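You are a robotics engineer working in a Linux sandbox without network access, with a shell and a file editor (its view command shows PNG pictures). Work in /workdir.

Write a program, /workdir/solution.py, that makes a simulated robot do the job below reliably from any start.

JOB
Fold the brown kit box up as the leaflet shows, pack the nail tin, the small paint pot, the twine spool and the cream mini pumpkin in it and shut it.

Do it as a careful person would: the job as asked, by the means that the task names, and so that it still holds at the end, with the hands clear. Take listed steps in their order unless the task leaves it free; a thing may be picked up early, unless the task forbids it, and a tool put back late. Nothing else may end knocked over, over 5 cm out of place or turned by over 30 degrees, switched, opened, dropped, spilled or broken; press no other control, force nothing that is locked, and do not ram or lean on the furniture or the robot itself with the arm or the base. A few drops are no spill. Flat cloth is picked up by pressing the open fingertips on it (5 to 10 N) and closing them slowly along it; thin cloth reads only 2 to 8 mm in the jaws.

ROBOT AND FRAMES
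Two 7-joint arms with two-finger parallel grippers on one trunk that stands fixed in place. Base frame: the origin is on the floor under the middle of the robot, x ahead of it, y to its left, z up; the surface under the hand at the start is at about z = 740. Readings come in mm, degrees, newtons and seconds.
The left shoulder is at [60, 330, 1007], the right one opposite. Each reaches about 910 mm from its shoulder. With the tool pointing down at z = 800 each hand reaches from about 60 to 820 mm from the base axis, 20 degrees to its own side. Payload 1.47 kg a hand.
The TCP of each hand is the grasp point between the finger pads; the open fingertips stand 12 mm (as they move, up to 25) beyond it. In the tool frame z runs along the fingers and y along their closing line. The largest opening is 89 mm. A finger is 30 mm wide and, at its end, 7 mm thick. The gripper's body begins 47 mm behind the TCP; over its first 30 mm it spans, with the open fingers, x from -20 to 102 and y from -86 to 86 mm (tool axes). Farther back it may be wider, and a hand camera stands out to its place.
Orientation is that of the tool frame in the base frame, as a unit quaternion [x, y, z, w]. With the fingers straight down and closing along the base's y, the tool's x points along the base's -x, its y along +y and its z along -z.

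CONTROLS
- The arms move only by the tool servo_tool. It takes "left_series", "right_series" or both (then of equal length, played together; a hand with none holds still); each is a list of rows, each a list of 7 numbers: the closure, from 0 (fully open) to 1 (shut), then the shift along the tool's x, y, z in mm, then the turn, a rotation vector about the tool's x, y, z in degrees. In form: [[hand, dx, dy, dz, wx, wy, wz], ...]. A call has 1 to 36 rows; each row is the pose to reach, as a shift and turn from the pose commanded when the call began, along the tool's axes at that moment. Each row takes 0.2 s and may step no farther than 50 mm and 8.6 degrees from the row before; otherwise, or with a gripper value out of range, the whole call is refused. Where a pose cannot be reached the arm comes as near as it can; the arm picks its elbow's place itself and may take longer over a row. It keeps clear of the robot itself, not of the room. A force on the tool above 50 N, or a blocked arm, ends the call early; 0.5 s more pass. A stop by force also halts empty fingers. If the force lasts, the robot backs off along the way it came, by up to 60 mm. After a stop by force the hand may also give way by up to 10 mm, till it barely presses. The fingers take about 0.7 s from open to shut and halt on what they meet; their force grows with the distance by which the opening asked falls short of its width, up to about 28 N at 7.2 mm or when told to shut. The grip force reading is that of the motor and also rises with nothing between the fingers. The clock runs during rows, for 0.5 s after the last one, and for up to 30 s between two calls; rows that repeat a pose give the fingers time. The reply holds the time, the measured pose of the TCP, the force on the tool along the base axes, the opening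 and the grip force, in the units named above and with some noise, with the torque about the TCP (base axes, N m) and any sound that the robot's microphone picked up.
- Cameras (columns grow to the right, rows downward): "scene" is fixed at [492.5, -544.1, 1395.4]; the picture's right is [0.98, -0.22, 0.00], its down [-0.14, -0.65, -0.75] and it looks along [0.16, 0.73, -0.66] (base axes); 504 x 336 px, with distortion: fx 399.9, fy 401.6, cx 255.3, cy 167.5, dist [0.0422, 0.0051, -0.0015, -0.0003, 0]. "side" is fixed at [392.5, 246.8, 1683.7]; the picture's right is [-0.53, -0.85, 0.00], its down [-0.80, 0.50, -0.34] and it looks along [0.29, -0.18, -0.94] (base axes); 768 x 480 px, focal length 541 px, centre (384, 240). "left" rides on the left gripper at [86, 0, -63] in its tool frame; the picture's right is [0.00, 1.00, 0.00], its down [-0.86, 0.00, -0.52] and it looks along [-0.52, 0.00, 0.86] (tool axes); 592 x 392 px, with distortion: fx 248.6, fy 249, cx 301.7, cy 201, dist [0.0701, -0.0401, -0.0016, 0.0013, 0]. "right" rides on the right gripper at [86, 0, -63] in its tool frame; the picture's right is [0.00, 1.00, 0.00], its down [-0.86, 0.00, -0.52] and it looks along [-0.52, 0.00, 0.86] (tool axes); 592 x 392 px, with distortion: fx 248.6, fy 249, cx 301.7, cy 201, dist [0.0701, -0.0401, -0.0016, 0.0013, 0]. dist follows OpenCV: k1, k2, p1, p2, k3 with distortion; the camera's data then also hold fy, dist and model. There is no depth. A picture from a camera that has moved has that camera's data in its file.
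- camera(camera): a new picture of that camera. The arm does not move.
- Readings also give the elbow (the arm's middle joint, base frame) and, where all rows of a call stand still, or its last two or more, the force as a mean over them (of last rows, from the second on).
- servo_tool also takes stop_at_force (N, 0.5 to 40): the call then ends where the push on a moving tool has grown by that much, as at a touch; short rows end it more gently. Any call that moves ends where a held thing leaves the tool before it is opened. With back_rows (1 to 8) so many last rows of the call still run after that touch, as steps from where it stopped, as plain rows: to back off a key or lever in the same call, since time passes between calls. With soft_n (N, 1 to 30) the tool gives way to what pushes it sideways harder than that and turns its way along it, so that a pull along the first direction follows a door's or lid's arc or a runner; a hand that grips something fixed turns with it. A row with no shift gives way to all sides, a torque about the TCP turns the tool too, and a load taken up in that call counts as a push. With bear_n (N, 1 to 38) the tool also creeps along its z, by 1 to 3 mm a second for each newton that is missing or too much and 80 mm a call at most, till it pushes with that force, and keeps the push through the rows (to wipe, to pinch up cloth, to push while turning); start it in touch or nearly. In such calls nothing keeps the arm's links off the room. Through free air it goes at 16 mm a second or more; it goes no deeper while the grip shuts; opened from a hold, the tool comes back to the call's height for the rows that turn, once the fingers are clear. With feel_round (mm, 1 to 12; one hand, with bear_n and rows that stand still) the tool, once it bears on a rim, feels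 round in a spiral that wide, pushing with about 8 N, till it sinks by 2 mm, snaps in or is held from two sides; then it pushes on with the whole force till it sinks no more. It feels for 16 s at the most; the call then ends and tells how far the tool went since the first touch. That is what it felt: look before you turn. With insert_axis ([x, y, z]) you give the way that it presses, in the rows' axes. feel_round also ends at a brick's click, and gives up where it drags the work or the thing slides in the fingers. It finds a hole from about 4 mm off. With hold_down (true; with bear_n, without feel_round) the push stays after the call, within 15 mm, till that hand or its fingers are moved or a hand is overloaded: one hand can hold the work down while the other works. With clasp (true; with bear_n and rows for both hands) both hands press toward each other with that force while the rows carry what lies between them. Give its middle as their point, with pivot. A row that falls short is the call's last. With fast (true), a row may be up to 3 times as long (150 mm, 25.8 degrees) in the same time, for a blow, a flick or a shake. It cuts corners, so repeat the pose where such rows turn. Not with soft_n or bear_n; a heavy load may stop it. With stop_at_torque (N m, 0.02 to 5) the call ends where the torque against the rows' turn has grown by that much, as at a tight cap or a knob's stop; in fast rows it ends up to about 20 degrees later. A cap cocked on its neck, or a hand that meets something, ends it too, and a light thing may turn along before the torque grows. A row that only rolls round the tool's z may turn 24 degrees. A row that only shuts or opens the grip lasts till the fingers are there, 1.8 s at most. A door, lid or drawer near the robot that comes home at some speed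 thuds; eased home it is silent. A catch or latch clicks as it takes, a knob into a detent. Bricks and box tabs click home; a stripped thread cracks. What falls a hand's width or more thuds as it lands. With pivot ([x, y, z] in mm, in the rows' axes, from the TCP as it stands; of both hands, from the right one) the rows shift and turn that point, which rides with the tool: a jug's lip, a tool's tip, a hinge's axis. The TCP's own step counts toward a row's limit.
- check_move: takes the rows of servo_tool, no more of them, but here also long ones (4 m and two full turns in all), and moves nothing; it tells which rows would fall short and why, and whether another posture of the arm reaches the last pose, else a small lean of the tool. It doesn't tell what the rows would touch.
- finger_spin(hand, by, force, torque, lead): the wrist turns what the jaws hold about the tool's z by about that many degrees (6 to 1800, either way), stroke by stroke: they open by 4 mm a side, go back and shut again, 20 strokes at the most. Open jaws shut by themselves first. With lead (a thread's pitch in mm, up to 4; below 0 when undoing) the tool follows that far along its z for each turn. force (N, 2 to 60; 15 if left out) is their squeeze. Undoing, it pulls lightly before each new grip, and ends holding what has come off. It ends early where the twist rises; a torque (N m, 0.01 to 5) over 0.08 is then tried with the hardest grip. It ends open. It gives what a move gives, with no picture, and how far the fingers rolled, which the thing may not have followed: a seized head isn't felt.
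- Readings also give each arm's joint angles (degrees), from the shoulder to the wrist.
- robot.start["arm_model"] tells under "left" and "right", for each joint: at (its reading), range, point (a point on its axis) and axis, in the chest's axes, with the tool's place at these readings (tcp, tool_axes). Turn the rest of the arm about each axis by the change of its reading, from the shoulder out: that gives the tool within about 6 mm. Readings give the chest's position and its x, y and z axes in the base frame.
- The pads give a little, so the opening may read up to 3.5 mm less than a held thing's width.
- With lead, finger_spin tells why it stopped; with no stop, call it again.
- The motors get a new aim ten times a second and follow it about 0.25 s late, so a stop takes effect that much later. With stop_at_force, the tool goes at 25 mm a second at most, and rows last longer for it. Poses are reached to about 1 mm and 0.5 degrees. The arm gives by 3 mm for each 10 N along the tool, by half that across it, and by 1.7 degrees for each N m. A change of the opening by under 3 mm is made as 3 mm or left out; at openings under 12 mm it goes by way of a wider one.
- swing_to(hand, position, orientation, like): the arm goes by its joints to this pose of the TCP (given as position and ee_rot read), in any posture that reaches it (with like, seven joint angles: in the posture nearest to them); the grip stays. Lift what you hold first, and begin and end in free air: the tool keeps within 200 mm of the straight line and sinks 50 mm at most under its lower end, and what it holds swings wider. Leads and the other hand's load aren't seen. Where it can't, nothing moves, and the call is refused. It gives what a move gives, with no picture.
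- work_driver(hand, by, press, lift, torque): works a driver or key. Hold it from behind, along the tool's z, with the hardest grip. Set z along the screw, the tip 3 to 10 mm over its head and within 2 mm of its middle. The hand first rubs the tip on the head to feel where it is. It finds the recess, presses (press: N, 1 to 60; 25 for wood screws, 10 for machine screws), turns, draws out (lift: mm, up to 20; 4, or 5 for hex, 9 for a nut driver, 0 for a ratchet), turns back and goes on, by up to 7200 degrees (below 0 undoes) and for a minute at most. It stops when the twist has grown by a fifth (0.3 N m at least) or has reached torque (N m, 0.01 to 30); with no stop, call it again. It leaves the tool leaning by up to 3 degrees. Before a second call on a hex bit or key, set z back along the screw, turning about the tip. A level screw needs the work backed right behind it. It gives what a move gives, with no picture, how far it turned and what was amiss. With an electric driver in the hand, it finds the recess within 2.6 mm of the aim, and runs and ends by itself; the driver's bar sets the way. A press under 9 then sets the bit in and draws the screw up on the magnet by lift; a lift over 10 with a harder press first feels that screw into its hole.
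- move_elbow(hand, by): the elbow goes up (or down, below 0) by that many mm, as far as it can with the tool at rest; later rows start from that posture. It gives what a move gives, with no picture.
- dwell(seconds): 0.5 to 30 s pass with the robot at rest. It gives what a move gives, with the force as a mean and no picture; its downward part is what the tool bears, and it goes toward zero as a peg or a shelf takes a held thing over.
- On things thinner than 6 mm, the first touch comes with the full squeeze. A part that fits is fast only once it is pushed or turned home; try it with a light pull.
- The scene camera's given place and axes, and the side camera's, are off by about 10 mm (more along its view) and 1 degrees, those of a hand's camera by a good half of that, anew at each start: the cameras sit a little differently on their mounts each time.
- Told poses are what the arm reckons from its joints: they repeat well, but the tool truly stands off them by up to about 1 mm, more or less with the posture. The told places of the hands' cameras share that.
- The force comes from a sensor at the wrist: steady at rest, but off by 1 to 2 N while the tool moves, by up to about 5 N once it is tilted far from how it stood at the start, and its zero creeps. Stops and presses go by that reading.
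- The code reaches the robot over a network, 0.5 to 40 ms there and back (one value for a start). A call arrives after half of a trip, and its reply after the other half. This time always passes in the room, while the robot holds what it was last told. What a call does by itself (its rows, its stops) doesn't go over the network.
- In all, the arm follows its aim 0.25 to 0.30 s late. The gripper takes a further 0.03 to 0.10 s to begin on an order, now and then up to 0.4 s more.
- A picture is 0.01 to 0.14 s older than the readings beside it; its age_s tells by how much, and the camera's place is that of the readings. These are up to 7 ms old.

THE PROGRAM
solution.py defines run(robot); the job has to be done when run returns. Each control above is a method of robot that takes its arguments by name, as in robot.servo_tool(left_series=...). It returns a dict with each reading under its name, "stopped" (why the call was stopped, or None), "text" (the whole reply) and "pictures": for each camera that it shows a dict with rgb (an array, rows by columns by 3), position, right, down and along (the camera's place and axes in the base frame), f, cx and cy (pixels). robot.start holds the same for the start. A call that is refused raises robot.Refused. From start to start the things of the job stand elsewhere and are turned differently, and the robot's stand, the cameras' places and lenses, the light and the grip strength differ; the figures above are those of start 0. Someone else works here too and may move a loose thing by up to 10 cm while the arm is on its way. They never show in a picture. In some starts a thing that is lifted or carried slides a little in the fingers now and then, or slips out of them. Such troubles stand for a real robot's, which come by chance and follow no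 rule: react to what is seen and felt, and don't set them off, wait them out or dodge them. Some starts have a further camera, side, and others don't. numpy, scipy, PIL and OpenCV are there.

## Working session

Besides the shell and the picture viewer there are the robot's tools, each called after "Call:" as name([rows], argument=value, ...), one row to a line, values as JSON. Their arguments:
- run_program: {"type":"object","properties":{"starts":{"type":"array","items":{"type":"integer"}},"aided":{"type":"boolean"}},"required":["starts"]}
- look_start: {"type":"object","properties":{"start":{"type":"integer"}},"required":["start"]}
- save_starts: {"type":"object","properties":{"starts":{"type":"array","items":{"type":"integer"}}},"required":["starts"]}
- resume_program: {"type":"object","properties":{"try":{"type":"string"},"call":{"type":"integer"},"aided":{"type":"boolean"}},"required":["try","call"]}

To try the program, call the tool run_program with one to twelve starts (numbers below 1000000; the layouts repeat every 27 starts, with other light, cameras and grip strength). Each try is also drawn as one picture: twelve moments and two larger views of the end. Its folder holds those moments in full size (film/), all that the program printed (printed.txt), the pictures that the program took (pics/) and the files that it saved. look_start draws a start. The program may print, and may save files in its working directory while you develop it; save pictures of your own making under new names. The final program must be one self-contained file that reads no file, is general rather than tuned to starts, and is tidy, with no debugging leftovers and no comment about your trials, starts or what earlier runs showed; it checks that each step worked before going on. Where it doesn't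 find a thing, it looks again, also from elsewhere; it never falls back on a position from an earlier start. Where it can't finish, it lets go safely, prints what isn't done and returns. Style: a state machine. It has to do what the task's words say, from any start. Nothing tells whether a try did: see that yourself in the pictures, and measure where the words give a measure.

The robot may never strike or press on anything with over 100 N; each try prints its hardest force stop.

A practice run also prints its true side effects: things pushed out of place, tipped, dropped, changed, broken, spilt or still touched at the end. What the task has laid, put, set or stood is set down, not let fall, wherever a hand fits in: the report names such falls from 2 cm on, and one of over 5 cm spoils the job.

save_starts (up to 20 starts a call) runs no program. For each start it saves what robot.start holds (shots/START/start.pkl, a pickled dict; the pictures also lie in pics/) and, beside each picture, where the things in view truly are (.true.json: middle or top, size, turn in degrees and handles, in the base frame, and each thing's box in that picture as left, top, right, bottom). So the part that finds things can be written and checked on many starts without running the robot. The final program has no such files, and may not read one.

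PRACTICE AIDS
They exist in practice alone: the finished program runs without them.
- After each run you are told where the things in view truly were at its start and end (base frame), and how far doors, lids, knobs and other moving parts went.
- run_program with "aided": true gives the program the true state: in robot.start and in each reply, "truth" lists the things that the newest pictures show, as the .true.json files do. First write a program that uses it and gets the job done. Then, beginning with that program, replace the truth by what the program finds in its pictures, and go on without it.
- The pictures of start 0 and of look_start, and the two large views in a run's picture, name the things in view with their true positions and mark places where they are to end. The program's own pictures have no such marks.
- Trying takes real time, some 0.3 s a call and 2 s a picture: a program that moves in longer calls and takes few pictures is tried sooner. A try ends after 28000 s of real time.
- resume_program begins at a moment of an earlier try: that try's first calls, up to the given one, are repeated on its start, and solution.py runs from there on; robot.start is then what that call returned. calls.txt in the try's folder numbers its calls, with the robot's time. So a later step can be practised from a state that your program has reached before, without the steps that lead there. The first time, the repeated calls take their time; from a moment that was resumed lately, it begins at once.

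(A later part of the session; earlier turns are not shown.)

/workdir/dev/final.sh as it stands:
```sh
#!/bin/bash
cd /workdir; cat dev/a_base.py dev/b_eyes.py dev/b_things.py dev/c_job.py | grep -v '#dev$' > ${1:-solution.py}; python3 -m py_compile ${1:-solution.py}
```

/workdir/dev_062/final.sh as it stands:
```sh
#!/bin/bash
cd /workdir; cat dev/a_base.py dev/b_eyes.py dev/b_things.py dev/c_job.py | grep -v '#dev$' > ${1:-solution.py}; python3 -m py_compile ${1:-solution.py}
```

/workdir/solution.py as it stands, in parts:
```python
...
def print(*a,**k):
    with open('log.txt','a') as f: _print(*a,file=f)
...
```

```bash
cd /workdir && sed -n 420,720p dev/c_job.py
```

```text
        self.press({presser: top}, 24)
        arms.jaws(hand, 22)
        for _ in range(6):
            self.dev.angles(f'clicks {arms.clicks} {arms.force(presser)}')  #dev
            if arms.clicks >= 2:
                break
            arms.jaws(hand, 0)
            arms.jaws(hand, 22)
        self.rise(presser)
        arms.move(presser, arms.aim[presser].shifted(self.box.axes @ (110 * V + 40 * Z)))
        self.travel(presser, self.looking_pose(presser))
        require(arms.clicks >= 2, "the tabs did not click home")
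        self.angles.update({"near side": 89, "far side": 89, "front wall": 90, "wall top": 83, "inner wall": 97})
        self.look()
        return "back_wall"

    # ------------------------------------------------------------ back wall and lid

    def wall_grip(self, frame, width=0.0):
        return frame.pose(10 * U - 78.3 * V + 20 * Z, leaning(U, 22), U, width)

    def hold_front(self):
        """Takes hold of the finished front wall, unless the hand has it already."""
        arms, hand, grip = self.arms, self.front_hand, self.wall_grip(self.box, 30)
        if arms.aim[hand].width > 0:
            arms.move(hand, grip.back(70), grip)
            self.pinch(hand, grip, "front wall")

    def slide_box(self):
        """Takes the box by its front wall to where it stands square and well on the table."""
        self.hold_front()
        goal = self.work_place(max(55, PACKING_X - self.eyes.edge.origin[0]))
        self.arms.move(self.front_hand, self.wall_grip(goal).shifted(Z), pace=12)
        self.box = goal

    def look_at_lid(self):
        self.rise(self.lid_hand, height=150)
        self.travel(self.lid_hand, self.box.pose(40 * U + 300 * V + 230 * Z, leaning(V, 20), U, OPEN))
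        return self.look("back wall", back_off=False)

    def behind(self, hinge, out, length, angle, lean, camera, bite=13.0):
        """The pose in which the shut fingers bear a panel from behind: on its edge at first, later on its face."""
        along, face = out * cosd(angle) + Z * sind(angle), out * sind(angle) - Z * cosd(angle)
        edge = hinge + length * along + CARD / 2 * face
        axis, back = leaning(out, lean), Z * sind(lean) - out * cosd(lean)
        if angle < 90 - lean:
            point = edge + bite * axis - FINGER * back
        else:
            point = edge - bite * along + FINGER * abs(back @ face) * face
        return self.box.pose(point, axis, camera)

    def tuck_ear(self, sign, fold=160):
        """Sweeps a back ear well past its place with the back of the shut fingers, so that it stays inside."""
        arms, hand = self.arms, self.lid_hand

        def behind(angle, gap=0.0):
            along, face = V * cosd(angle) - sign * U * sind(angle), V * sind(angle) + sign * U * cosd(angle)
            point = sign * SIDE_HINGE * U + EAR_HINGE * V + 24 * Z + 30 * along + (9 + gap) * face
            return self.box.pose(point, -Z, -sign * along, 0)

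        first = behind(70, 14)
        self.travel(hand, first.shifted(65 * Z))
        arms.move(hand, first, *[behind(angle) for angle in steps(70, fold, 7)])
        self.dev.angles('ear')  #dev
        arms.wait(2)
        arms.move(hand, behind(fold - 25), behind(fold - 50).shifted(25 * Z), behind(fold - 60).shifted(65 * Z))
        self.angles[SIDES[sign] + " back ear"] = 95

    def back_wall(self):
        """Creases the back wall by lifting the lid's overhanging wing."""
        arms, hand = self.arms, self.lid_hand

        def behind(angle):
            pose = self.under_edge(END_HINGE * V - 98 * U, V, 194, angle, 40, U, 0, np.interp(angle, [0, 60], [15, 28]))
            return pose.shifted(self.box.axes @ (7 * (V * cosd(40) - Z * sind(40))))

        self.hold_front()
        for sign in SIDES:
            self.tuck_ear(sign)
        below = behind(0).shifted(-6 * Z)
        above = below.back(60)
        self.travel(hand, above.shifted(80 * Z))
        arms.move(hand, above, below)
        arms.move(hand, *[behind(angle) for angle in steps(0, 102, 6)])
        self.dev.angles('back')  #dev
        arms.move(hand, *[behind(angle) for angle in steps(102, 25, 9)])
        arms.move(hand, behind(25).back(70))
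        self.angles["back wall"] = 33
        self.look_at_lid()
        self.check(20, "back wall")
        return "slide_in"

    def slide_in(self):
        self.slide_box()
        self.look_at_lid()
        require(self.box.origin[0] > PACKING_X - 25, "the box does not follow the fingers")
        return "wings"

    def lid_axes(self, back, lid=0.0):
        """The lid's hinge, the direction along the lid and that of its inner face."""
        hinge = END_HINGE * V + Z * CARD / 2 + WALL * (V * cosd(back) + Z * sind(back))
        return hinge, V * cosd(back + lid) + Z * sind(back + lid), Z * cosd(back + lid) - V * sind(back + lid)

    def fold_lid_part(self, part):
        """Takes the near wing (-1), the far wing (1) or the flap (0) between the fingers and turns it over."""
        arms, hand, back = self.arms, self.lid_hand, self.angles["back wall"]

        def on_part(back, angle, width):
            hinge, along, face = self.lid_axes(back)
            panel = (part * U if part else along) * cosd(angle) + face * sind(angle)
            if part:
                return self.box.pose(hinge + 82 * part * U + 110 * along + 22 * panel, -panel * sind(30) - along * cosd(30), panel, width)
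            return self.box.pose(hinge + 153 * along + 18 * panel, -panel, U, width)

        low, first, fold = (back, 25, 127) if part else (4, max(25, 56 - back), 140)
        astride = on_part(back, first, OPEN)
        self.travel(hand, astride.back(45).shifted(40 * Z))
        arms.move(hand, astride.back(45), astride, on_part(back, first, 45), on_part(back, first, 0))
        self.pinch(hand, on_part(back, first, 0), "wing" if part else "flap")
        arms.move(hand, *[on_part(back + min(1.5 * share, 1) * (low - back), first + (fold - first) * share, 0)
                          for share in steps(0, 1, 0.06)])
        self.dev.angles('lid part')  #dev
        arms.wait(3)
        released = on_part(back if part else 12, 0.6 * fold, 50)
        arms.move(hand, *[on_part(back if part else 8, angle, 0) for angle in steps(fold, 0.6 * fold, 7)],
                  released, released.back(50).shifted(20 * Z))

    def wings(self):
        self.hold_front()
        for sign, side in SIDES.items():
            if self.angles.get(side + " wing", 0) < 58:
                self.fold_lid_part(sign)
                self.angles[side + " wing"] = 72
        views = self.look_at_lid()
        for side in SIDES.values():
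            self.confirm(views, side + " wing", 0, 20, 40)
        return "flap"

    def flap(self):
        self.hold_front()
        self.fold_lid_part(0)
        self.arms.jaws(self.front_hand, 30)
        self.angles.update({"flap": 80, "back wall": 11, "lid": 0})
        self.confirm(self.look("back wall"), "flap", 0, 20, 40)
        return "find"

    # ------------------------------------------------------------ packing

    def looking_down(self, hand, x, y, height):
        """Takes the hand to where its camera looks straight down on this place."""
        self.rise(hand, height=160)
        self.travel(hand, Frame(min(x, 860) - 38, y, 0).pose(height * Z, leaning(-U, 28), U, OPEN))

    def find(self):
        """Finds the things that are not packed yet, after trouble from other places each time."""
        missing = [name for name in THINGS if name not in self.packed]
        views = [self.eyes.view(hand) for hand in HANDS]
        x, y = [(680, 180), (740, 270), (620, 300), (750, 130)][self.failures["find"] % 4]
        for hand, sign in zip(HANDS, (1, -1)):
            self.looking_down(hand, x, sign * y, 235)
        views += [self.eyes.view(hand) for hand in HANDS]
        seen = find_things(views, missing, table_grid(CELL, 0, 390, 960, -440, 560), self.box, self.packed.values())
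        self.things, self.fallen = {name: place for name, place in seen.items() if name not in self.astray}, {}
        self.dev.things(views)  #dev
        for name in missing:
            if name in self.astray:
                self.find_astray(name, views)
        lost = [name for name in missing if name not in self.things]
        require(not lost or self.things and self.failures["find"] > 1, "the " + " and the ".join(lost) + " can't be seen")
        return "choose"

    def packings(self, views):
        """The ways in which the packed things may lie after a knock, likeliest first."""
        floor = self.box.to_base([(u, v, 0) for u in range(-66, 67, 3) for v in range(-57, 61, 3)])
        choices = [[Fall(0.35, place, CARD, 0, 0)]
                   + [fall._replace(score=fall.score + 0.05 * (np.linalg.norm(fall.place - place) < 12))
                      for fall in find_fallen(views, name, floor, [CARD], count=4)] for name, place in self.packed.items()]
        possible = [falls for falls in product(*choices) if not any(clash(*pair) for pair in combinations(falls, 2))]
        return sorted(((sum(fall.score for fall in falls), falls) for falls in possible), key=lambda packing: -packing[0])

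    def find_astray(self, name, views):
        """Finds how a thing lies that has left the fingers, by looking at its likeliest places from straight above."""
        last, packings, falls = self.astray[name], self.packings(views), []

        def packing_beside(fall):
            return next((packing for packing in packings if not any(clash(fall, other) for other in packing[1])), (0, ()))

        def credit(fall):
            displaced = packing_beside(fall)[0] - packings[0][0]
            return fall.score + displaced - np.interp(np.linalg.norm(fall.place - last), [100, 250], [0, 0.1])

        def merit(fall):
            return credit(fall) - 0.06 * self.misses(fall.place)

        grid = grid_about(last, 240 + 80 * min(self.failures["find"], 3))
        cells = likely_cells(views, name, grid, fold_up(self.box, self.angles))
        candidates = find_fallen(views, name, cells[apart(cells, self.things.values())], (3, 30, 48), count=6)
        for rough in sorted(candidates, key=merit, reverse=True)[:3]:
            hand, cells = nearer_hand(rough.place), grid_about(rough.place, 12).reshape(-1, 3)
            self.park(HANDS[hand == "left"])
            self.looking_down(hand, *rough.place, 170)
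            falls += find_fallen([*views, self.eyes.view(hand)], name, cells, range(0, 55, 3), (0, 30, 60, 90))
            self.dev.fallen(name, rough, falls[-1], merit(falls[-1]))  #dev
            if merit(falls[-1]) > 0.45:
                break
        best = max((fall for fall in falls if credit(fall) > 0.33), key=merit, default=None)
        if best:
            self.things[name], self.fallen[name] = best.place, best
            self.dev.repacked(packing_beside(best)[1])  #dev
            self.packed.update(zip(list(self.packed), (fall.place for fall in packing_beside(best)[1])))

    def misses(self, place):
        """How often the fingers have tried in vain to take something here."""
        return sum(np.linalg.norm(place - other) < 20 for other in self.missed)

    def others(self, name):
        return {other: place for other, place in {**self.things, **self.packed}.items() if other != name}

    def in_box(self, place):
        return bool(np.all(np.abs(self.box.from_base((*place, TABLE))[:2]) < END_HINGE))

    def level(self, name):
        """How high over the table a thing's foot is."""
        return max(CARD * self.in_box(self.things[name]), self.fallen[name].level - 4 if name in self.fallen else 0)

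    def tilt(self, name):
        return self.fallen[name].tilt if name in self.fallen else 0

    def obstacles(self, name):
        """Points on the tops of what stands about a thing: the box's walls and the other things."""
        card = self.card_points(self.box)
        tops = [Frame(*place, angle).to_base([(part * THINGS[other].radius, 0, CARD + THINGS[other].height) for part in (0.4, 1)])
                for other, place in self.others(name).items() for angle in range(0, 360, 15)]
        return np.concatenate([card[card[:, 2] > TABLE + 18], *tops])

    def grips(self, name, bearing):
        """The headings in which a hand may take a thing, each with the width between the fingers and how awkward it is."""
        radius, length, _ = THINGS[name]
        if self.tilt(name) > 45:
            return [(self.fallen[name].bearing + by, 2 * radius * abs(cosd(by)) + length * abs(sind(by)),
                     25 * abs(sind(2 * by)) + 10 * abs(sind(by))) for by in range(0, 360, 15)]
        headings = [bearing + offset for offset in range(-75, 76, 15)] + [self.box.heading + 90 * k for k in range(4)]
        return [(heading, 2 * radius, 0) for heading in headings]

    def settled(self, name):
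        """Whether a thing that left the fingers has come to rest on the box's bottom, where it may stay if need be."""
        return self.in_box(self.things[name]) and self.level(name) < 10

    def plan_grasp(self, name):
        """The best way to take a thing with the hand clear of the card and the other things, or None."""
        place, tops, plans = self.things[name], self.obstacles(name), []
        for hand, shoulder in SHOULDERS.items():
            away = place - shoulder
            for heading, across, awkward in self.grips(name, bearing_of(away)):
                tilt, offset = tilt_to_reach(away, heading), between(heading, bearing_of(away))
                tried = sum(old[:2] == (name, hand) and between(old.heading, heading) < 20 for old in self.grasps)
                cost = awkward + tilt + 0.1 * offset + 0.01 * np.linalg.norm(away) + 5 * tried ** 2
                for gap, aside, higher in product((12, 7, 4), (0, -7, 7), (0, 8)) if tilt < 45 and offset < 95 else ():
                    grasp = Grasp(name, hand, heading, tilt, across, gap, aside, higher)
                    room = hand_room(self.over_thing(0, grasp.wide, grasp), tops)
                    if grasp.wide < OPEN and room > 3 * self.settled(name):
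                        plans.append((cost + 4 * max(9 - room, 0) - 5 * gap + 2 * abs(aside) + 4 * higher, grasp))
        return min(plans)[1] if plans else None

    def over_thing(self, height, width, grasp=None):
        grasp = grasp or self.grasp
        return grasp.pose(Frame(*self.things[grasp.name], grasp.heading), (height + self.level(grasp.name)) * Z, -U, width)

    def aim_at_thing(self):
        """Measures the thing's place from close by. Tells how far off it was."""
        name, hand = self.grasp[:2]
        place = self.things[name]
        seen = find_things([self.eyes.view(hand)], [name], grid_about(place, 60), self.box, least=0.2)
        self.dev.aimed(name, place, seen)  #dev
        require(name in seen and np.linalg.norm(seen[name] - place) < 16, f"the {name} is no longer where it was")
        self.things[name] = seen[name]
        return np.linalg.norm(seen[name] - place)

    def check_hold(self):
        require(29 < self.arms.width(self.grasp.hand) < 60, f"the {self.grasp.name} is not in the fingers")

    def choose(self):
        """Chooses the next thing: first one that has gone astray, else the one that needs the hand tilted most."""
        if self.tilt("nail tin") == 90 and len(self.missed) < 8:
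            return "topple"
        plans = {name: self.plan_grasp(name) for name in self.things}
        self.dev.plans(plans)  #dev
        for name, place in list(self.things.items()):
            if self.settled(name) and (not plans[name] or self.misses(place) > 1):
                self.packed[name], plans[name] = self.things.pop(name), None
                self.dev.note(f'LEFT {name}')  #dev
        if any(plans.values()):
            ranked = sorted(filter(None, plans.values()), key=lambda grasp: -grasp.tilt)
            self.steepest = ranked[0]
            self.grasps.append(max(ranked, key=lambda grasp: grasp.name in self.astray))
            return "pick"
        require(not self.things, "the fingers can't get at the " + " and the ".join(self.things))
        self.look("back wall")
        return "shut" if len(self.packed) == len(THINGS) else "find"

    def pick(self):
```

```bash
cd /workdir && sed -n 720,1004p dev/c_job.py
```

```text
    def pick(self):
        arms, (name, hand), wide = self.arms, self.grasp[:2], self.grasp.wide
        self.park(HANDS[hand == "left"])
        self.travel(hand, self.over_thing(100, wide), swing=True)
        arms.move(hand, self.over_thing(50, wide))
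        if name not in self.fallen:
            self.aim_at_thing()
            arms.move(hand, self.over_thing(45, wide))
            require(self.aim_at_thing() < 4, f"the {name} does not stand still")
        self.astray[name] = self.things[name]
        self.missed.append(self.things[name])
        if arms.move(hand, self.over_thing(40, wide), self.over_thing(0, wide), pace=5, stop_at_force=4):
            short = arms.aim[hand].position[2] - self.over_thing(0, wide).position[2]
            self.dev.note(f'short {short:.0f}')  #dev
            require(short < (16 if name in self.fallen else 0), "the fingers came down on something")
            self.grasps[-1] = self.grasp._replace(higher=self.grasp.higher + short + 5)
            arms.move(hand, self.over_thing(0, wide))
        arms.jaws(hand, GRIP)
        self.check_hold()
        self.missed.pop()
        arms.carrying = hand
        arms.move(hand, self.over_thing(CARRY, GRIP), pace=10)
        self.check_hold()
        return "place"

    def topple(self):
        """A tin on its rim is too tall for the box: the shut fingers bear on its top and draw it over to where there is room."""
        arms, name = self.arms, "nail tin"
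        place, tops, height = self.things[name], self.obstacles(name), 2 * THINGS[name].radius
        tin = max((Frame(*place, self.fallen[name].bearing + by) for by in (0, 180)),
                  key=lambda tin: distance_to(tops, tin.to_base(38 * U)))
        hand = nearer_hand(place)
        away = place - SHOULDERS[hand]
        tilt = max(tilt_to_reach(away, bearing_of(away)), 25)
        top = Frame(*tin.to_base(5 * U)[:2], bearing_of(away)).pose(
            (self.level(name) + height) * Z + 15 * leaning(-U, tilt + 90), leaning(-U, tilt), U)
        self.park(HANDS[hand == "left"])
        self.travel(hand, top.shifted(60 * Z), swing=True)
        arms.move(hand, top.shifted(18 * Z))
        self.astray[name] = place
        self.missed.append(place)
        require(arms.move(hand, top.shifted(-8 * Z), pace=2, stop_at_force=3), f"the {name} is not under the fingers")
        self.dev.note(f'on top {arms.aim[hand].position[2] - top.position[2]:.1f} {arms.force(hand)}')  #dev
        lever = (height - 1.5) * Z - 10 * U
        arms.move(hand, *[arms.aim[hand].shifted(tin.axes @ (turn(V, angle) @ lever + 10 * U) - height * Z) for angle in steps(0, 42, 3)])
        self.dev.note(f'drawn {arms.force(hand)}')  #dev
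        self.look("back wall")
        return "find"

    def set_down(self, pose, early):
        """Lowers the held thing till it stands, at this pose or at most `early` mm above it, and lets it go."""
        arms, hand = self.arms, self.grasp.hand
        touched = arms.move(hand, pose.shifted(15 * Z), pace=5, stop_at_force=4)
        touched = touched or arms.move(hand, pose.shifted(-8 * Z), pace=3, stop_at_force=3)
        self.check_hold()
        self.dev.note(f'touch {bool(touched)} {arms.aim[hand].position[2] - pose.position[2]:.1f} w{arms.width(hand):.1f}')  #dev
        if arms.aim[hand].position[2] > pose.position[2] + early:
            self.blocked.append(pose.position + pose.axes[:, 2] * fingertip(self.grasp.across))
            raise Trouble(f"the {self.grasp.name} touches too early")
        arms.carrying = None
        arms.jaws(hand, arms.width(hand) + 10)
        self.rise(hand)

    def beside_box(self):
        """Where a thing from outside passes the lid's wing on its way in, the hand leaning toward its shoulder."""
        start = self.things[self.grasp.name]
        place = self.box.to_base((140, np.clip(self.box.from_base((*start, TABLE))[1], -100, 60), 0))[:2]
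        passing = self.grasp.pose(Frame(*place, bearing_of(place - SHOULDERS[self.grasp.hand])), CARRY * Z, -U, GRIP)
        return [] if self.in_box(start) else [passing]

    def free_spot(self):
        """A free slot, or else the spot with the most room. The hand that tilts most gets the slots far from its own end."""
        grasp, out, tops = self.grasp, self.outward(self.grasp.hand), self.obstacles(self.grasp.name)

        def gap(spot):
            place = self.box.to_base(spot)
            return min([distance_to(tops, place) - THINGS[grasp.name].radius]
                       + [np.linalg.norm((place - other)[:2]) - 16 for other in self.blocked])

        free = [slot for slot in SLOTS if gap(slot) > 3]
        if free:
            away = out if grasp.tilt >= self.steepest.tilt else -self.outward(self.steepest.hand)
            return min(free, key=lambda slot: slot @ away)
        return max(SPOTS, key=lambda spot: min(gap(spot), hand_room(grasp.pose(self.box, spot, out, grasp.across + 8), tops) + 4, 7)
                   + np.linalg.norm(spot) / 100)

    def place(self):
        arms, (name, hand), spot = self.arms, self.grasp[:2], self.free_spot()
        goal = self.grasp.pose(self.box, spot, self.outward(hand), GRIP)
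        arms.move(hand, *self.beside_box(), goal.shifted((CARRY - CARD) * Z))
        self.check_hold()
        self.set_down(goal, 18)
        self.packed[name] = self.box.to_base(spot)[:2]
        del self.things[name]
        self.dev.packed(name, spot)  #dev
        return "choose"

    # ------------------------------------------------------------ shutting

    def shut(self):
        """Goes on with the lid from where it stands, and first sets the box straight if it was knocked."""
        if self.angles["lid"] > 55:
            return "tuck_flap"
        if between(self.box.heading, self.eyes.edge.heading) > 6 or self.box.origin[0] < PACKING_X - 25:
            self.slide_box()
            self.arms.jaws(self.front_hand, 30)
            self.look("back wall")
        return "raise_lid"

    def raise_lid(self):
        """Swings the lid up from behind, past upright, which stands the back wall up and creases the lid's hinge."""
        arms, hand, holder = self.arms, self.lid_hand, self.front_hand
        grip = self.box.pose(-SIDE_HINGE * U - 28 * V + 32 * Z, leaning(-V, 35), -V, 28)
        self.travel(holder, grip.shifted(80 * Z))
        arms.move(holder, grip.shifted(30 * Z), grip, pace=20)
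        self.pinch(holder, grip, "near side")

        def raising(angle):
            return self.behind(END_HINGE * V + 1.5 * Z, V, 201, angle, 40, U, np.interp(angle, [10, 60], [13, 28]))

        def lowering(angle):
            return self.behind(END_HINGE * V + 49.5 * Z, V, 153, angle, 40, U, 28)

        below = raising(5.5)
        above = below.shifted(30 * V @ self.box.axes.T)
        self.travel(hand, above.shifted(130 * Z))
        arms.move(hand, above, below)
        arms.move(hand, *[raising(angle) for angle in steps(6, 98, 6)], *[lowering(angle) for angle in steps(103, 128, 4)])
        arms.wait(3)
        self.dev.angles('raised')  #dev
        arms.jaws(holder, 28)
        arms.move(holder, grip.back(70))
        self.angles.update({"back wall": 91, "lid": 36})
        self.confirm(self.views(), "back wall", 10, 35, 60)
        return "tuck_wings"

    def lid_rim(self, gape, part):
        """The crease of the near wing (-1), far wing (1) or flap (0): a point on it, the way out, the lid's normal."""
        along, face = Z * sind(gape) - V * cosd(gape), Z * cosd(gape) + V * sind(gape)
        hinge = END_HINGE * V + (WALL + CARD / 2) * Z
        return (hinge + 82 * part * U + 112 * along, part * U, face) if part else (hinge + 153 * along, along, face)

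    def astride(self, gape, part, push):
        """One finger holds the lid at this gape, the other stands this far outside a wing's or the flap's crease."""
        rim, out, face = self.lid_rim(gape, part)
        lean, inset = (33, 46) if part else (28, 43)
        return self.box.pose(rim - inset * out + CARD / 2 * face, -face * cosd(lean) - out * sind(lean),
                             np.cross(U, face) if part else U, (inset + push) / cosd(lean), -out)

    def beside_wing(self, gape, push):
        rim, out, face = self.lid_rim(gape, 1)
        return self.box.pose(rim + (push + 14) * out - 25 * face, leaning(V, 42) * cosd(20) - U * sind(20), U)

    def tuck_wings(self):
        """Pushes both wings in from the sides and lowers the lid till they are inside the box."""
        arms, far, near = self.arms, self.lid_hand, self.front_hand
        lift, outside = self.box.axes @ self.lid_rim(50, 1)[2], -self.box.axes[:, 0]
        first = self.astride(50, -1, 26)
        arms.move(near, arms.aim[near].shifted(110 * outside + 70 * Z), first.shifted(65 * lift + 75 * outside))
        self.dev.angles('by')  #dev
        arms.move(near, first.shifted(30 * lift + 12 * outside), first.shifted(12 * lift), first, pace=20)
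        self.dev.angles('near')  #dev
        beside = self.beside_wing(50, 26)
        arms.move(far, arms.aim[far].shifted(20 * lift), beside.shifted(55 * lift), beside)
        stages = ([(50, push) for push in steps(22, -6, 4)] + [(gape, -6) for gape in steps(50, 21, 3)]
                  + [(21, push) for push in steps(-2, 14, 4)])
        arms.move_both({near: [self.astride(gape, -1, push) for gape, push in stages],
                        far: [self.beside_wing(gape, push) for gape, push in stages]}, pace=8)
        self.dev.angles('wings')  #dev
        self.angles.update({"near wing": 88, "far wing": 88, "back wall": 90, "lid": 68})
        self.confirm(self.views(), "lid", 20, 36, 50)
        return "tuck_flap"

    def tuck_flap(self):
        """Backs the box with one hand; the other pushes the flap in behind the front wall and presses the lid down."""
        arms, hand, fence = self.arms, self.front_hand, self.lid_hand
        behind = self.box.pose((END_HINGE + CARD / 2) * V + 24 * Z, leaning(V, 36), U, 84, V)
        arms.move(fence, arms.aim[fence].shifted(70 * Z), behind.shifted(self.box.axes @ (15 * V + 90 * Z)), behind.shifted(self.box.axes @ (12 * V + 15 * Z)))
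        arms.move(fence, behind, pace=8)
        arms.move(hand, arms.aim[hand].shifted(75 * Z))
        first = self.astride(21, 0, 30)
        self.travel(hand, first.shifted(65 * Z))
        arms.move(hand, first.shifted(20 * Z), first, pace=12)
        self.dev.angles('front')  #dev
        arms.move(hand, *[self.astride(21, 0, push) for push in (*steps(26, -7, 4), -7)],
                  *[self.astride(gape, 0, -7) for gape in steps(21, 10, 2)])
        self.dev.angles('flap in')  #dev
        arms.move(hand, *[self.astride(10, 0, push) for push in steps(0, 34, 9)],
                  *[self.astride(gape, 0, 34) for gape in steps(10, -2, 2)])
        arms.wait(3)
        self.angles.update({"flap": 89, "lid": 90})
        views = self.look()
        self.confirm(views, "lid", 82, 74, 66)
        self.confirm(views, "flap", 50, 25, 0)
        return "done"

    # ------------------------------------------------------------ after trouble

    def put_back(self):
        """Sets a thing that is still in the fingers down where it was taken from."""
        arms, (name, hand) = self.arms, self.grasp[:2]
        self.astray[name] = arms.aim[hand].position[:2]
        self.check_hold()
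        lifted = arms.aim[hand].shifted(max(self.over_thing(CARRY, GRIP).height() - arms.aim[hand].height(), 0) * Z)
        arms.move(hand, lifted, *self.beside_box(), self.over_thing(CARRY, GRIP))
        self.astray[name] = self.things[name]
        self.set_down(self.over_thing(0, GRIP), CARRY)

    def withdraw(self, hand):
        arms = self.arms
        if arms.aim[hand].height() < CLEAR + 60:
            if arms.aim[hand].width < arms.width(hand) - 1:
                arms.jaws(hand, min(arms.width(hand) + 16, OPEN))
            self.rise(hand, height=arms.aim[hand].height() + 2 - self.pressed.get(hand, 0 * Z)[2])
            arms.move(hand, arms.aim[hand].back(50))

    def let_go(self):
        """Gets both hands clear, whatever they were doing."""
        arms = self.arms
        moves = [self.put_back] * bool(arms.carrying) + [arms.ease] * bool(arms.bearing)
        moves += [partial(self.withdraw, hand) for hand in HANDS] + [partial(self.rise, hand, height=160) for hand in HANDS]
        for move in moves:
            with suppress(Trouble, self.robot.Refused):
                move()
            arms.carrying = None

    def recover(self):
        """Looks how the box lies now and goes back to where the interrupted step begins."""
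        state = RESUME.get(self.interrupted, self.interrupted)
        if self.box:
            for hand in sorted(HANDS, key=lambda hand: -abs(self.arms.aim[hand].position[1] - SHOULDERS[hand][1])):
                self.travel(hand, self.looking_pose(hand).shifted(50 * self.failures["recover"] * Z))
            views = self.look(*STEPS[state][1:], back_off=False)
            if state == "shut":
                stands = [{**self.angles, "back wall": back, "lid": lid} for back, lid in LID_STANDS]
                self.angles = max(stands, key=partial(self.eyes.support, views, self.box))
                self.dev.note(f"stand {self.angles['back wall']} {self.angles['lid']}")  #dev
        return state


STEPS = {  # state: what it does, and the creases that may stand anyhow when it has failed
    "survey": ("finding the box",),
    "lay_out": ("laying it out",),
    "near_side": ("folding up the first side", "near side"),
    "far_side": ("folding up the second side", "near side", "far side"),
    "ears": ("folding in the ears", "near side", "far side"),
    "front_wall": ("folding up the front wall", "near side", "far side", "front wall"),
    "inner_wall": ("locking the inner wall", "near side", "far side", "front wall"),
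    "back_wall": ("folding up the back wall", "back wall"),
    "slide_in": ("sliding the box in over the table", "back wall"),
    "wings": ("folding the lid's wings", "back wall", "near wing", "far wing"),
    "flap": ("folding the lid's flap", "back wall", "flap"),
    "find": ("packing", "back wall"),
    "shut": ("shutting the box", "back wall", "lid"),
}
RESUME = {**dict.fromkeys(("choose", "pick", "topple", "place"), "find"),
          **dict.fromkeys(("raise_lid", "tuck_wings", "tuck_flap"), "shut")}
TRIES = {"find": 7, "pick": 8, "topple": 4, "place": 7, "tuck_flap": 5}


def report(job):
    states = list(STEPS)
    undone = [STEPS[state][0] for state in states[states.index(RESUME.get(job.interrupted, job.interrupted)):]]
    unpacked = [name for name in THINGS if name not in job.packed]
    print("Not done: " + ", ".join(undone) + "." + (" Not in the box: " + ", ".join(unpacked) + ".") * bool(unpacked))


def run(robot):
    job, state = Job(robot), "survey"
    job, state = Dev.wrap(robot)  #dev
    while state != "done":
        try:
            state = getattr(job, state)()
            state = job.dev.next(state)  #dev
        except (Trouble, robot.Refused) as trouble:
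            print(f"Trouble in {state}: {trouble}")
            job.let_go()
            job.failures[state] += 1
            if state != "recover":
                job.interrupted = state
            if job.failures[state] >= TRIES.get(state, 3):
                report(job)
                return
            state = "recover"
    print("The box is folded, packed and shut.")
```

```bash
cd /workdir && rm -rf dev_078 && cp -r dev dev_078 && dev/final.sh && grep -n "dev\b\|DBG\|Dev" solution.py; wc -l solution.py; awk 'length>130' solution.py | wc -l; cat > /tmp/unused.py <<'E'
import ast,re,sys
src=open('/workdir/solution.py').read()
t=ast.parse(src)
names=set()
for n in ast.walk(t):
    if isinstance(n,(ast.FunctionDef,ast.ClassDef)): names.add(n.name)
    if isinstance(n,ast.Name) and isinstance(n.ctx,ast.Store): names.add(n.id)
    if isinstance(n,ast.Attribute) and isinstance(n.ctx,ast.Store): names.add(n.attr)
    if isinstance(n,ast.alias): names.add(n.asname or n.name)
    if isinstance(n,ast.arg): names.add(n.arg)
for x in sorted(names):
    if len(re.findall(r'\b'+re.escape(x)+r'\b',src))<2: print('once:',x)
# unused locals
for f in ast.walk(t):
    if isinstance(f,ast.FunctionDef):
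        st={n.id for n in ast.walk(f) if isinstance(n,ast.Name) and isinstance(n.ctx,ast.Store)}|{a.arg for a in f.args.args}
        ld={n.id for n in ast.walk(f) if isinstance(n,ast.Name) and isinstance(n.ctx,ast.Load)}
        u=st-ld-{'_','self'}
        if u: print(f.name,u)
E
python3 /tmp/unused.py
```

```text
1669 solution.py
8
once: run
```

Call:
run_program(starts=[97,98,99,100,101,102,103,104,105,106,107,108])

```text
start 97: the program ran to its end; ended at 610 s after 361 calls; force stops 0; side effects: none; picture: runs/078_start97/film.png
truly, at the start (base frame, mm): brown kit box middle [595.0, 48.0, 741.0], turned 20.0 degrees; nail tin middle [744.0, 214.0, 753.0], turned -7.0 degrees; brown kit box inside top [594.0, 50.0, 743.0], turned 20.0 degrees; small paint pot middle [813.0, -30.0, 757.0], turned -82.0 degrees; twine spool middle [806.0, 67.0, 757.0], turned -80.0 degrees; cream mini pumpkin middle [714.0, -199.0, 758.0], turned 131.0 degrees; brown kit box left front ear middle [528.0, -90.0, 741.0], turned to -0.0 degrees (shut 90.0, open 0.0); brown kit box left side middle [491.0, 10.0, 741.0], turned to 0.0 degrees (shut 90.0, open 0.0); brown kit box left lid wing middle [429.0, 211.0, 741.0], turned to 0.0 degrees (shut 90.0, open 0.0); brown kit box wall top middle [640.0, -77.0, 741.0], turned to -0.0 degrees (shut 90.0, open 0.0); brown kit box front wall middle [631.0, -51.0, 741.0], turned to -0.0 degrees (shut 90.0, open 0.0); brown kit box inner wall middle [649.0, -102.0, 741.0], turned to 0.0 degrees (shut 90.0, open 0.0); brown kit box lid middle [525.0, 242.0, 741.0], turned to 0.0 degrees (shut 90.0, open 0.0); brown kit box left back ear middle [455.0, 109.0, 741.0], turned to 0.0 degrees (shut 90.0, open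 0.0); brown kit box back wall middle [559.0, 148.0, 741.0], turned to -0.0 degrees (shut 90.0, open 0.0); brown kit box lid flap middle [492.0, 332.0, 741.0], turned to 0.0 degrees (shut 90.0, open 0.0)
truly, at the end (base frame, mm): brown kit box inside top [507.0, -66.0, 743.0], turned 1.0 degrees; brown kit box wall top middle [509.0, -146.0, 790.0], turned to 82.3 degrees (shut 90.0, open 0.0); brown kit box front wall middle [509.0, -149.0, 766.0], turned to 89.4 degrees (shut 90.0, open 0.0); brown kit box lid flap middle [509.0, -139.0, 768.0], turned to 90.4 degrees (shut 90.0, open 0.0); brown kit box inner wall middle [509.0, -142.0, 767.0], turned to 96.7 degrees (shut 90.0, open 0.0); brown kit box lid middle [507.0, -63.0, 789.0], turned to 90.0 degrees (shut 90.0, open 0.0); brown kit box back wall middle [505.0, 14.0, 766.0], turned to 90.7 degrees (shut 90.0, open 0.0); brown kit box right lid wing middle [590.0, -64.0, 770.0], turned to 87.7 degrees (shut 90.0, open 0.0); brown kit box right side middle [594.0, -65.0, 766.0], turned to 89.3 degrees (shut 90.0, open 0.0); brown kit box left lid wing middle [425.0, -68.0, 770.0], turned to 87.8 degrees (shut 90.0, open 0.0); brown kit box left side middle [421.0, -70.0, 766.0], turned to 89.8 degrees (shut 90.0, open 0.0); napkin holder middle [580.0, -555.0, 774.0], turned -90.0 degrees; kit box leaflet middle [964.0, 3.0, 873.0], turned -88.0 degrees
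truly, parts that move: brown kit box left front ear turns from 90 (shut) to 0 (open) degrees: -0 at the start, -0.7 to 146.9 on the way, 89.6 at the end; brown kit box left side turns from 90 (shut) to 0 (open) degrees: 0 at the start, 0 to 134.5 on the way, 89.8 at the end; brown kit box left lid wing turns from 90 (shut) to 0 (open) degrees: 0 at the start, 0 to 126.2 on the way, 87.8 at the end; brown kit box wall top turns from 90 (shut) to 0 (open) degrees: -0 at the start, -0 to 84.5 on the way, 82.3 at the end; brown kit box front wall turns from 90 (shut) to 0 (open) degrees: -0 at the start, -0 to 90.1 on the way, 89.4 at the end; brown kit box inner wall turns from 90 (shut) to 0 (open) degrees: 0 at the start, 0 to 111.6 on the way, 96.7 at the end; brown kit box lid turns from 90 (shut) to 0 (open) degrees: 0 at the start, -2.9 to 90 on the way, 90 at the end; brown kit box left back ear turns from 90 (shut) to 0 (open) degrees: 0 at the start, -0.6 to 165.8 on the way, 94.8 at the end
The box is folded, packed and shut.

start 98: the program ran to its end; ended at 612 s after 367 calls; force stops 0; side effects: none; picture: runs/078_start98/film.png
truly, at the start (base frame, mm): brown kit box middle [598.0, 99.0, 741.0], turned 30.0 degrees; nail tin middle [773.0, 195.0, 753.0], turned 43.0 degrees; brown kit box inside top [597.0, 100.0, 743.0], turned 30.0 degrees; small paint pot middle [818.0, -23.0, 757.0], turned 129.0 degrees; twine spool middle [829.0, 51.0, 757.0], turned -26.0 degrees; cream mini pumpkin middle [810.0, -172.0, 758.0], turned -62.0 degrees; brown kit box left front ear middle [555.0, -49.0, 741.0], turned to -0.0 degrees (shut 90.0, open 0.0); brown kit box left side middle [502.0, 44.0, 741.0], turned to 0.0 degrees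 (shut 90.0, open 0.0); brown kit box front wall middle [650.0, 7.0, 741.0], turned to -0.0 degrees (shut 90.0, open 0.0); brown kit box wall top middle [664.0, -17.0, 741.0], turned to -0.0 degrees (shut 90.0, open 0.0); brown kit box left lid wing middle [407.0, 230.0, 741.0], turned to 0.0 degrees (shut 90.0, open 0.0); brown kit box inner wall middle [677.0, -40.0, 741.0], turned to -0.0 degrees (shut 90.0, open 0.0); brown kit box left back ear middle [450.0, 135.0, 741.0], turned to 0.0 degrees (shut 90.0, open 0.0); brown kit box lid middle [495.0, 278.0, 741.0], turned to -0.0 degrees (shut 90.0, open 0.0); brown kit box lid flap middle [448.0, 361.0, 741.0], turned to 0.0 degrees (shut 90.0, open 0.0); brown kit box back wall middle [545.0, 190.0, 741.0], turned to -0.0 degrees (shut 90.0, open 0.0)
truly, at the end (base frame, mm): brown kit box inside top [510.0, -75.0, 743.0], turned 1.0 degrees; brown kit box wall top middle [511.0, -155.0, 790.0], turned to 80.2 degrees (shut 90.0, open 0.0); brown kit box front wall middle [511.0, -158.0, 766.0], turned to 89.5 degrees (shut 90.0, open 0.0); brown kit box inner wall middle [511.0, -151.0, 767.0], turned to 98.8 degrees (shut 90.0, open 0.0); brown kit box lid flap middle [511.0, -148.0, 767.0], turned to 89.8 degrees (shut 90.0, open 0.0); brown kit box lid middle [510.0, -72.0, 788.0], turned to 90.6 degrees (shut 90.0, open 0.0); brown kit box back wall middle [509.0, 5.0, 766.0], turned to 90.5 degrees (shut 90.0, open 0.0); brown kit box right lid wing middle [593.0, -73.0, 770.0], turned to 87.7 degrees (shut 90.0, open 0.0); brown kit box right side middle [597.0, -75.0, 766.0], turned to 89.3 degrees (shut 90.0, open 0.0); brown kit box left lid wing middle [427.0, -76.0, 770.0], turned to 87.8 degrees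 (shut 90.0, open 0.0); brown kit box left side middle [423.0, -78.0, 766.0], turned to 89.6 degrees (shut 90.0, open 0.0); napkin holder middle [630.0, -555.0, 774.0], turned -90.0 degrees
truly, parts that move: brown kit box left front ear turns from 90 (shut) to 0 (open) degrees: -0 at the start, -0 to 146.5 on the way, 89.6 at the end; brown kit box left side turns from 90 (shut) to 0 (open) degrees: 0 at the start, 0 to 133.2 on the way, 89.6 at the end; brown kit box front wall turns from 90 (shut) to 0 (open) degrees: -0 at the start, -0 to 90.4 on the way, 89.5 at the end; brown kit box wall top turns from 90 (shut) to 0 (open) degrees: -0 at the start, -0 to 82.7 on the way, 80.2 at the end; brown kit box left lid wing turns from 90 (shut) to 0 (open) degrees: 0 at the start, 0 to 126.4 on the way, 87.8 at the end; brown kit box inner wall turns from 90 (shut) to 0 (open) degrees: -0 at the start, -0 to 111.3 on the way, 98.8 at the end; brown kit box left back ear turns from 90 (shut) to 0 (open) degrees: 0 at the start, 0 to 171.9 on the way, 90 at the end; brown kit box lid turns from 90 (shut) to 0 (open) degrees: -0 at the start, -1.8 to 90.6 on the way, 90.6 at the end
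The box is folded, packed and shut.

start 99: the program ran to its end; ended at 598 s after 361 calls; force stops 0; side effects: none; picture: runs/078_start99/film.png
truly, at the start (base frame, mm): brown kit box middle [632.0, 261.0, 741.0], turned 179.0 degrees; nail tin middle [817.0, 203.0, 753.0], turned 19.0 degrees; brown kit box inside top [632.0, 259.0, 743.0], turned 179.0 degrees; small paint pot middle [811.0, 123.0, 757.0], turned -28.0 degrees; twine spool middle [846.0, 44.0, 757.0], turned 17.0 degrees; cream mini pumpkin middle [793.0, -105.0, 758.0], turned 58.0 degrees; brown kit box right side middle [521.0, 262.0, 741.0], turned to 0.0 degrees (shut 90.0, open 0.0); brown kit box right front ear middle [523.0, 370.0, 741.0], turned to -0.0 degrees (shut 90.0, open 0.0); brown kit box right back ear middle [520.0, 157.0, 741.0], turned to 0.0 degrees (shut 90.0, open 0.0); brown kit box right lid wing middle [528.0, 53.0, 741.0], turned to 0.0 degrees (shut 90.0, open 0.0); brown kit box front wall middle [633.0, 366.0, 741.0], turned to -0.0 degrees (shut 90.0, open 0.0); brown kit box lid flap middle [627.0, -42.0, 741.0], turned to 0.0 degrees (shut 90.0, open 0.0); brown kit box wall top middle [634.0, 394.0, 741.0], turned to -0.0 degrees (shut 90.0, open 0.0); brown kit box back wall middle [630.0, 155.0, 741.0], turned to -0.0 degrees (shut 90.0, open 0.0); brown kit box inner wall middle [634.0, 421.0, 741.0], turned to 0.0 degrees (shut 90.0, open 0.0); brown kit box lid middle [629.0, 54.0, 741.0], turned to 0.0 degrees (shut 90.0, open 0.0)
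truly, at the end (base frame, mm): brown kit box inside top [507.0, 67.0, 743.0], turned 179.0 degrees; brown kit box wall top middle [508.0, 147.0, 790.0], turned to 79.8 degrees (shut 90.0, open 0.0); brown kit box front wall middle [508.0, 150.0, 766.0], turned to 89.5 degrees (shut 90.0, open 0.0); brown kit box inner wall middle [508.0, 143.0, 767.0], turned to 99.2 degrees (shut 90.0, open 0.0); brown kit box lid flap middle [508.0, 140.0, 767.0], turned to 89.9 degrees (shut 90.0, open 0.0); brown kit box lid middle [507.0, 64.0, 788.0], turned to 90.5 degrees (shut 90.0, open 0.0); brown kit box back wall middle [506.0, -13.0, 766.0], turned to 90.7 degrees (shut 90.0, open 0.0); brown kit box left lid wing middle [590.0, 66.0, 769.0], turned to 87.7 degrees (shut 90.0, open 0.0); brown kit box left side middle [594.0, 67.0, 766.0], turned to 89.4 degrees (shut 90.0, open 0.0); brown kit box right lid wing middle [424.0, 68.0, 769.0], turned to 87.8 degrees (shut 90.0, open 0.0); brown kit box right side middle [421.0, 70.0, 766.0], turned to 90.0 degrees (shut 90.0, open 0.0); napkin holder middle [630.0, -505.0, 774.0], turned -90.0 degrees; stake side middle [635.0, 600.0, 769.0], turned -90.0 degrees
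truly, parts that move: brown kit box right side turns from 90 (shut) to 0 (open) degrees: 0 at the start, 0 to 134.2 on the way, 90 at the end; brown kit box right front ear turns from 90 (shut) to 0 (open) degrees: -0 at the start, -0.2 to 146.5 on the way, 89.6 at the end; brown kit box right back ear turns from 90 (shut) to 0 (open) degrees: 0 at the start, -0.2 to 166.8 on the way, 94.9 at the end; brown kit box right lid wing turns from 90 (shut) to 0 (open) degrees: 0 at the start, -0.8 to 126.7 on the way, 87.8 at the end; brown kit box front wall turns from 90 (shut) to 0 (open) degrees: -0 at the start, -0 to 90.1 on the way, 89.5 at the end; brown kit box lid flap turns from 90 (shut) to 0 (open) degrees: 0 at the start, 0 to 139.8 on the way, 89.9 at the end; brown kit box wall top turns from 90 (shut) to 0 (open) degrees: -0 at the start, -0 to 81.9 on the way, 79.8 at the end; brown kit box back wall turns from 90 (shut) to 0 (open) degrees: -0 at the start, -0.4 to 90.7 on the way, 90.7 at the end
The box is folded, packed and shut.

start 100: the program ran to its end; ended at 611 s after 364 calls; force stops 0; side effects: none; picture: runs/078_start100/film.png
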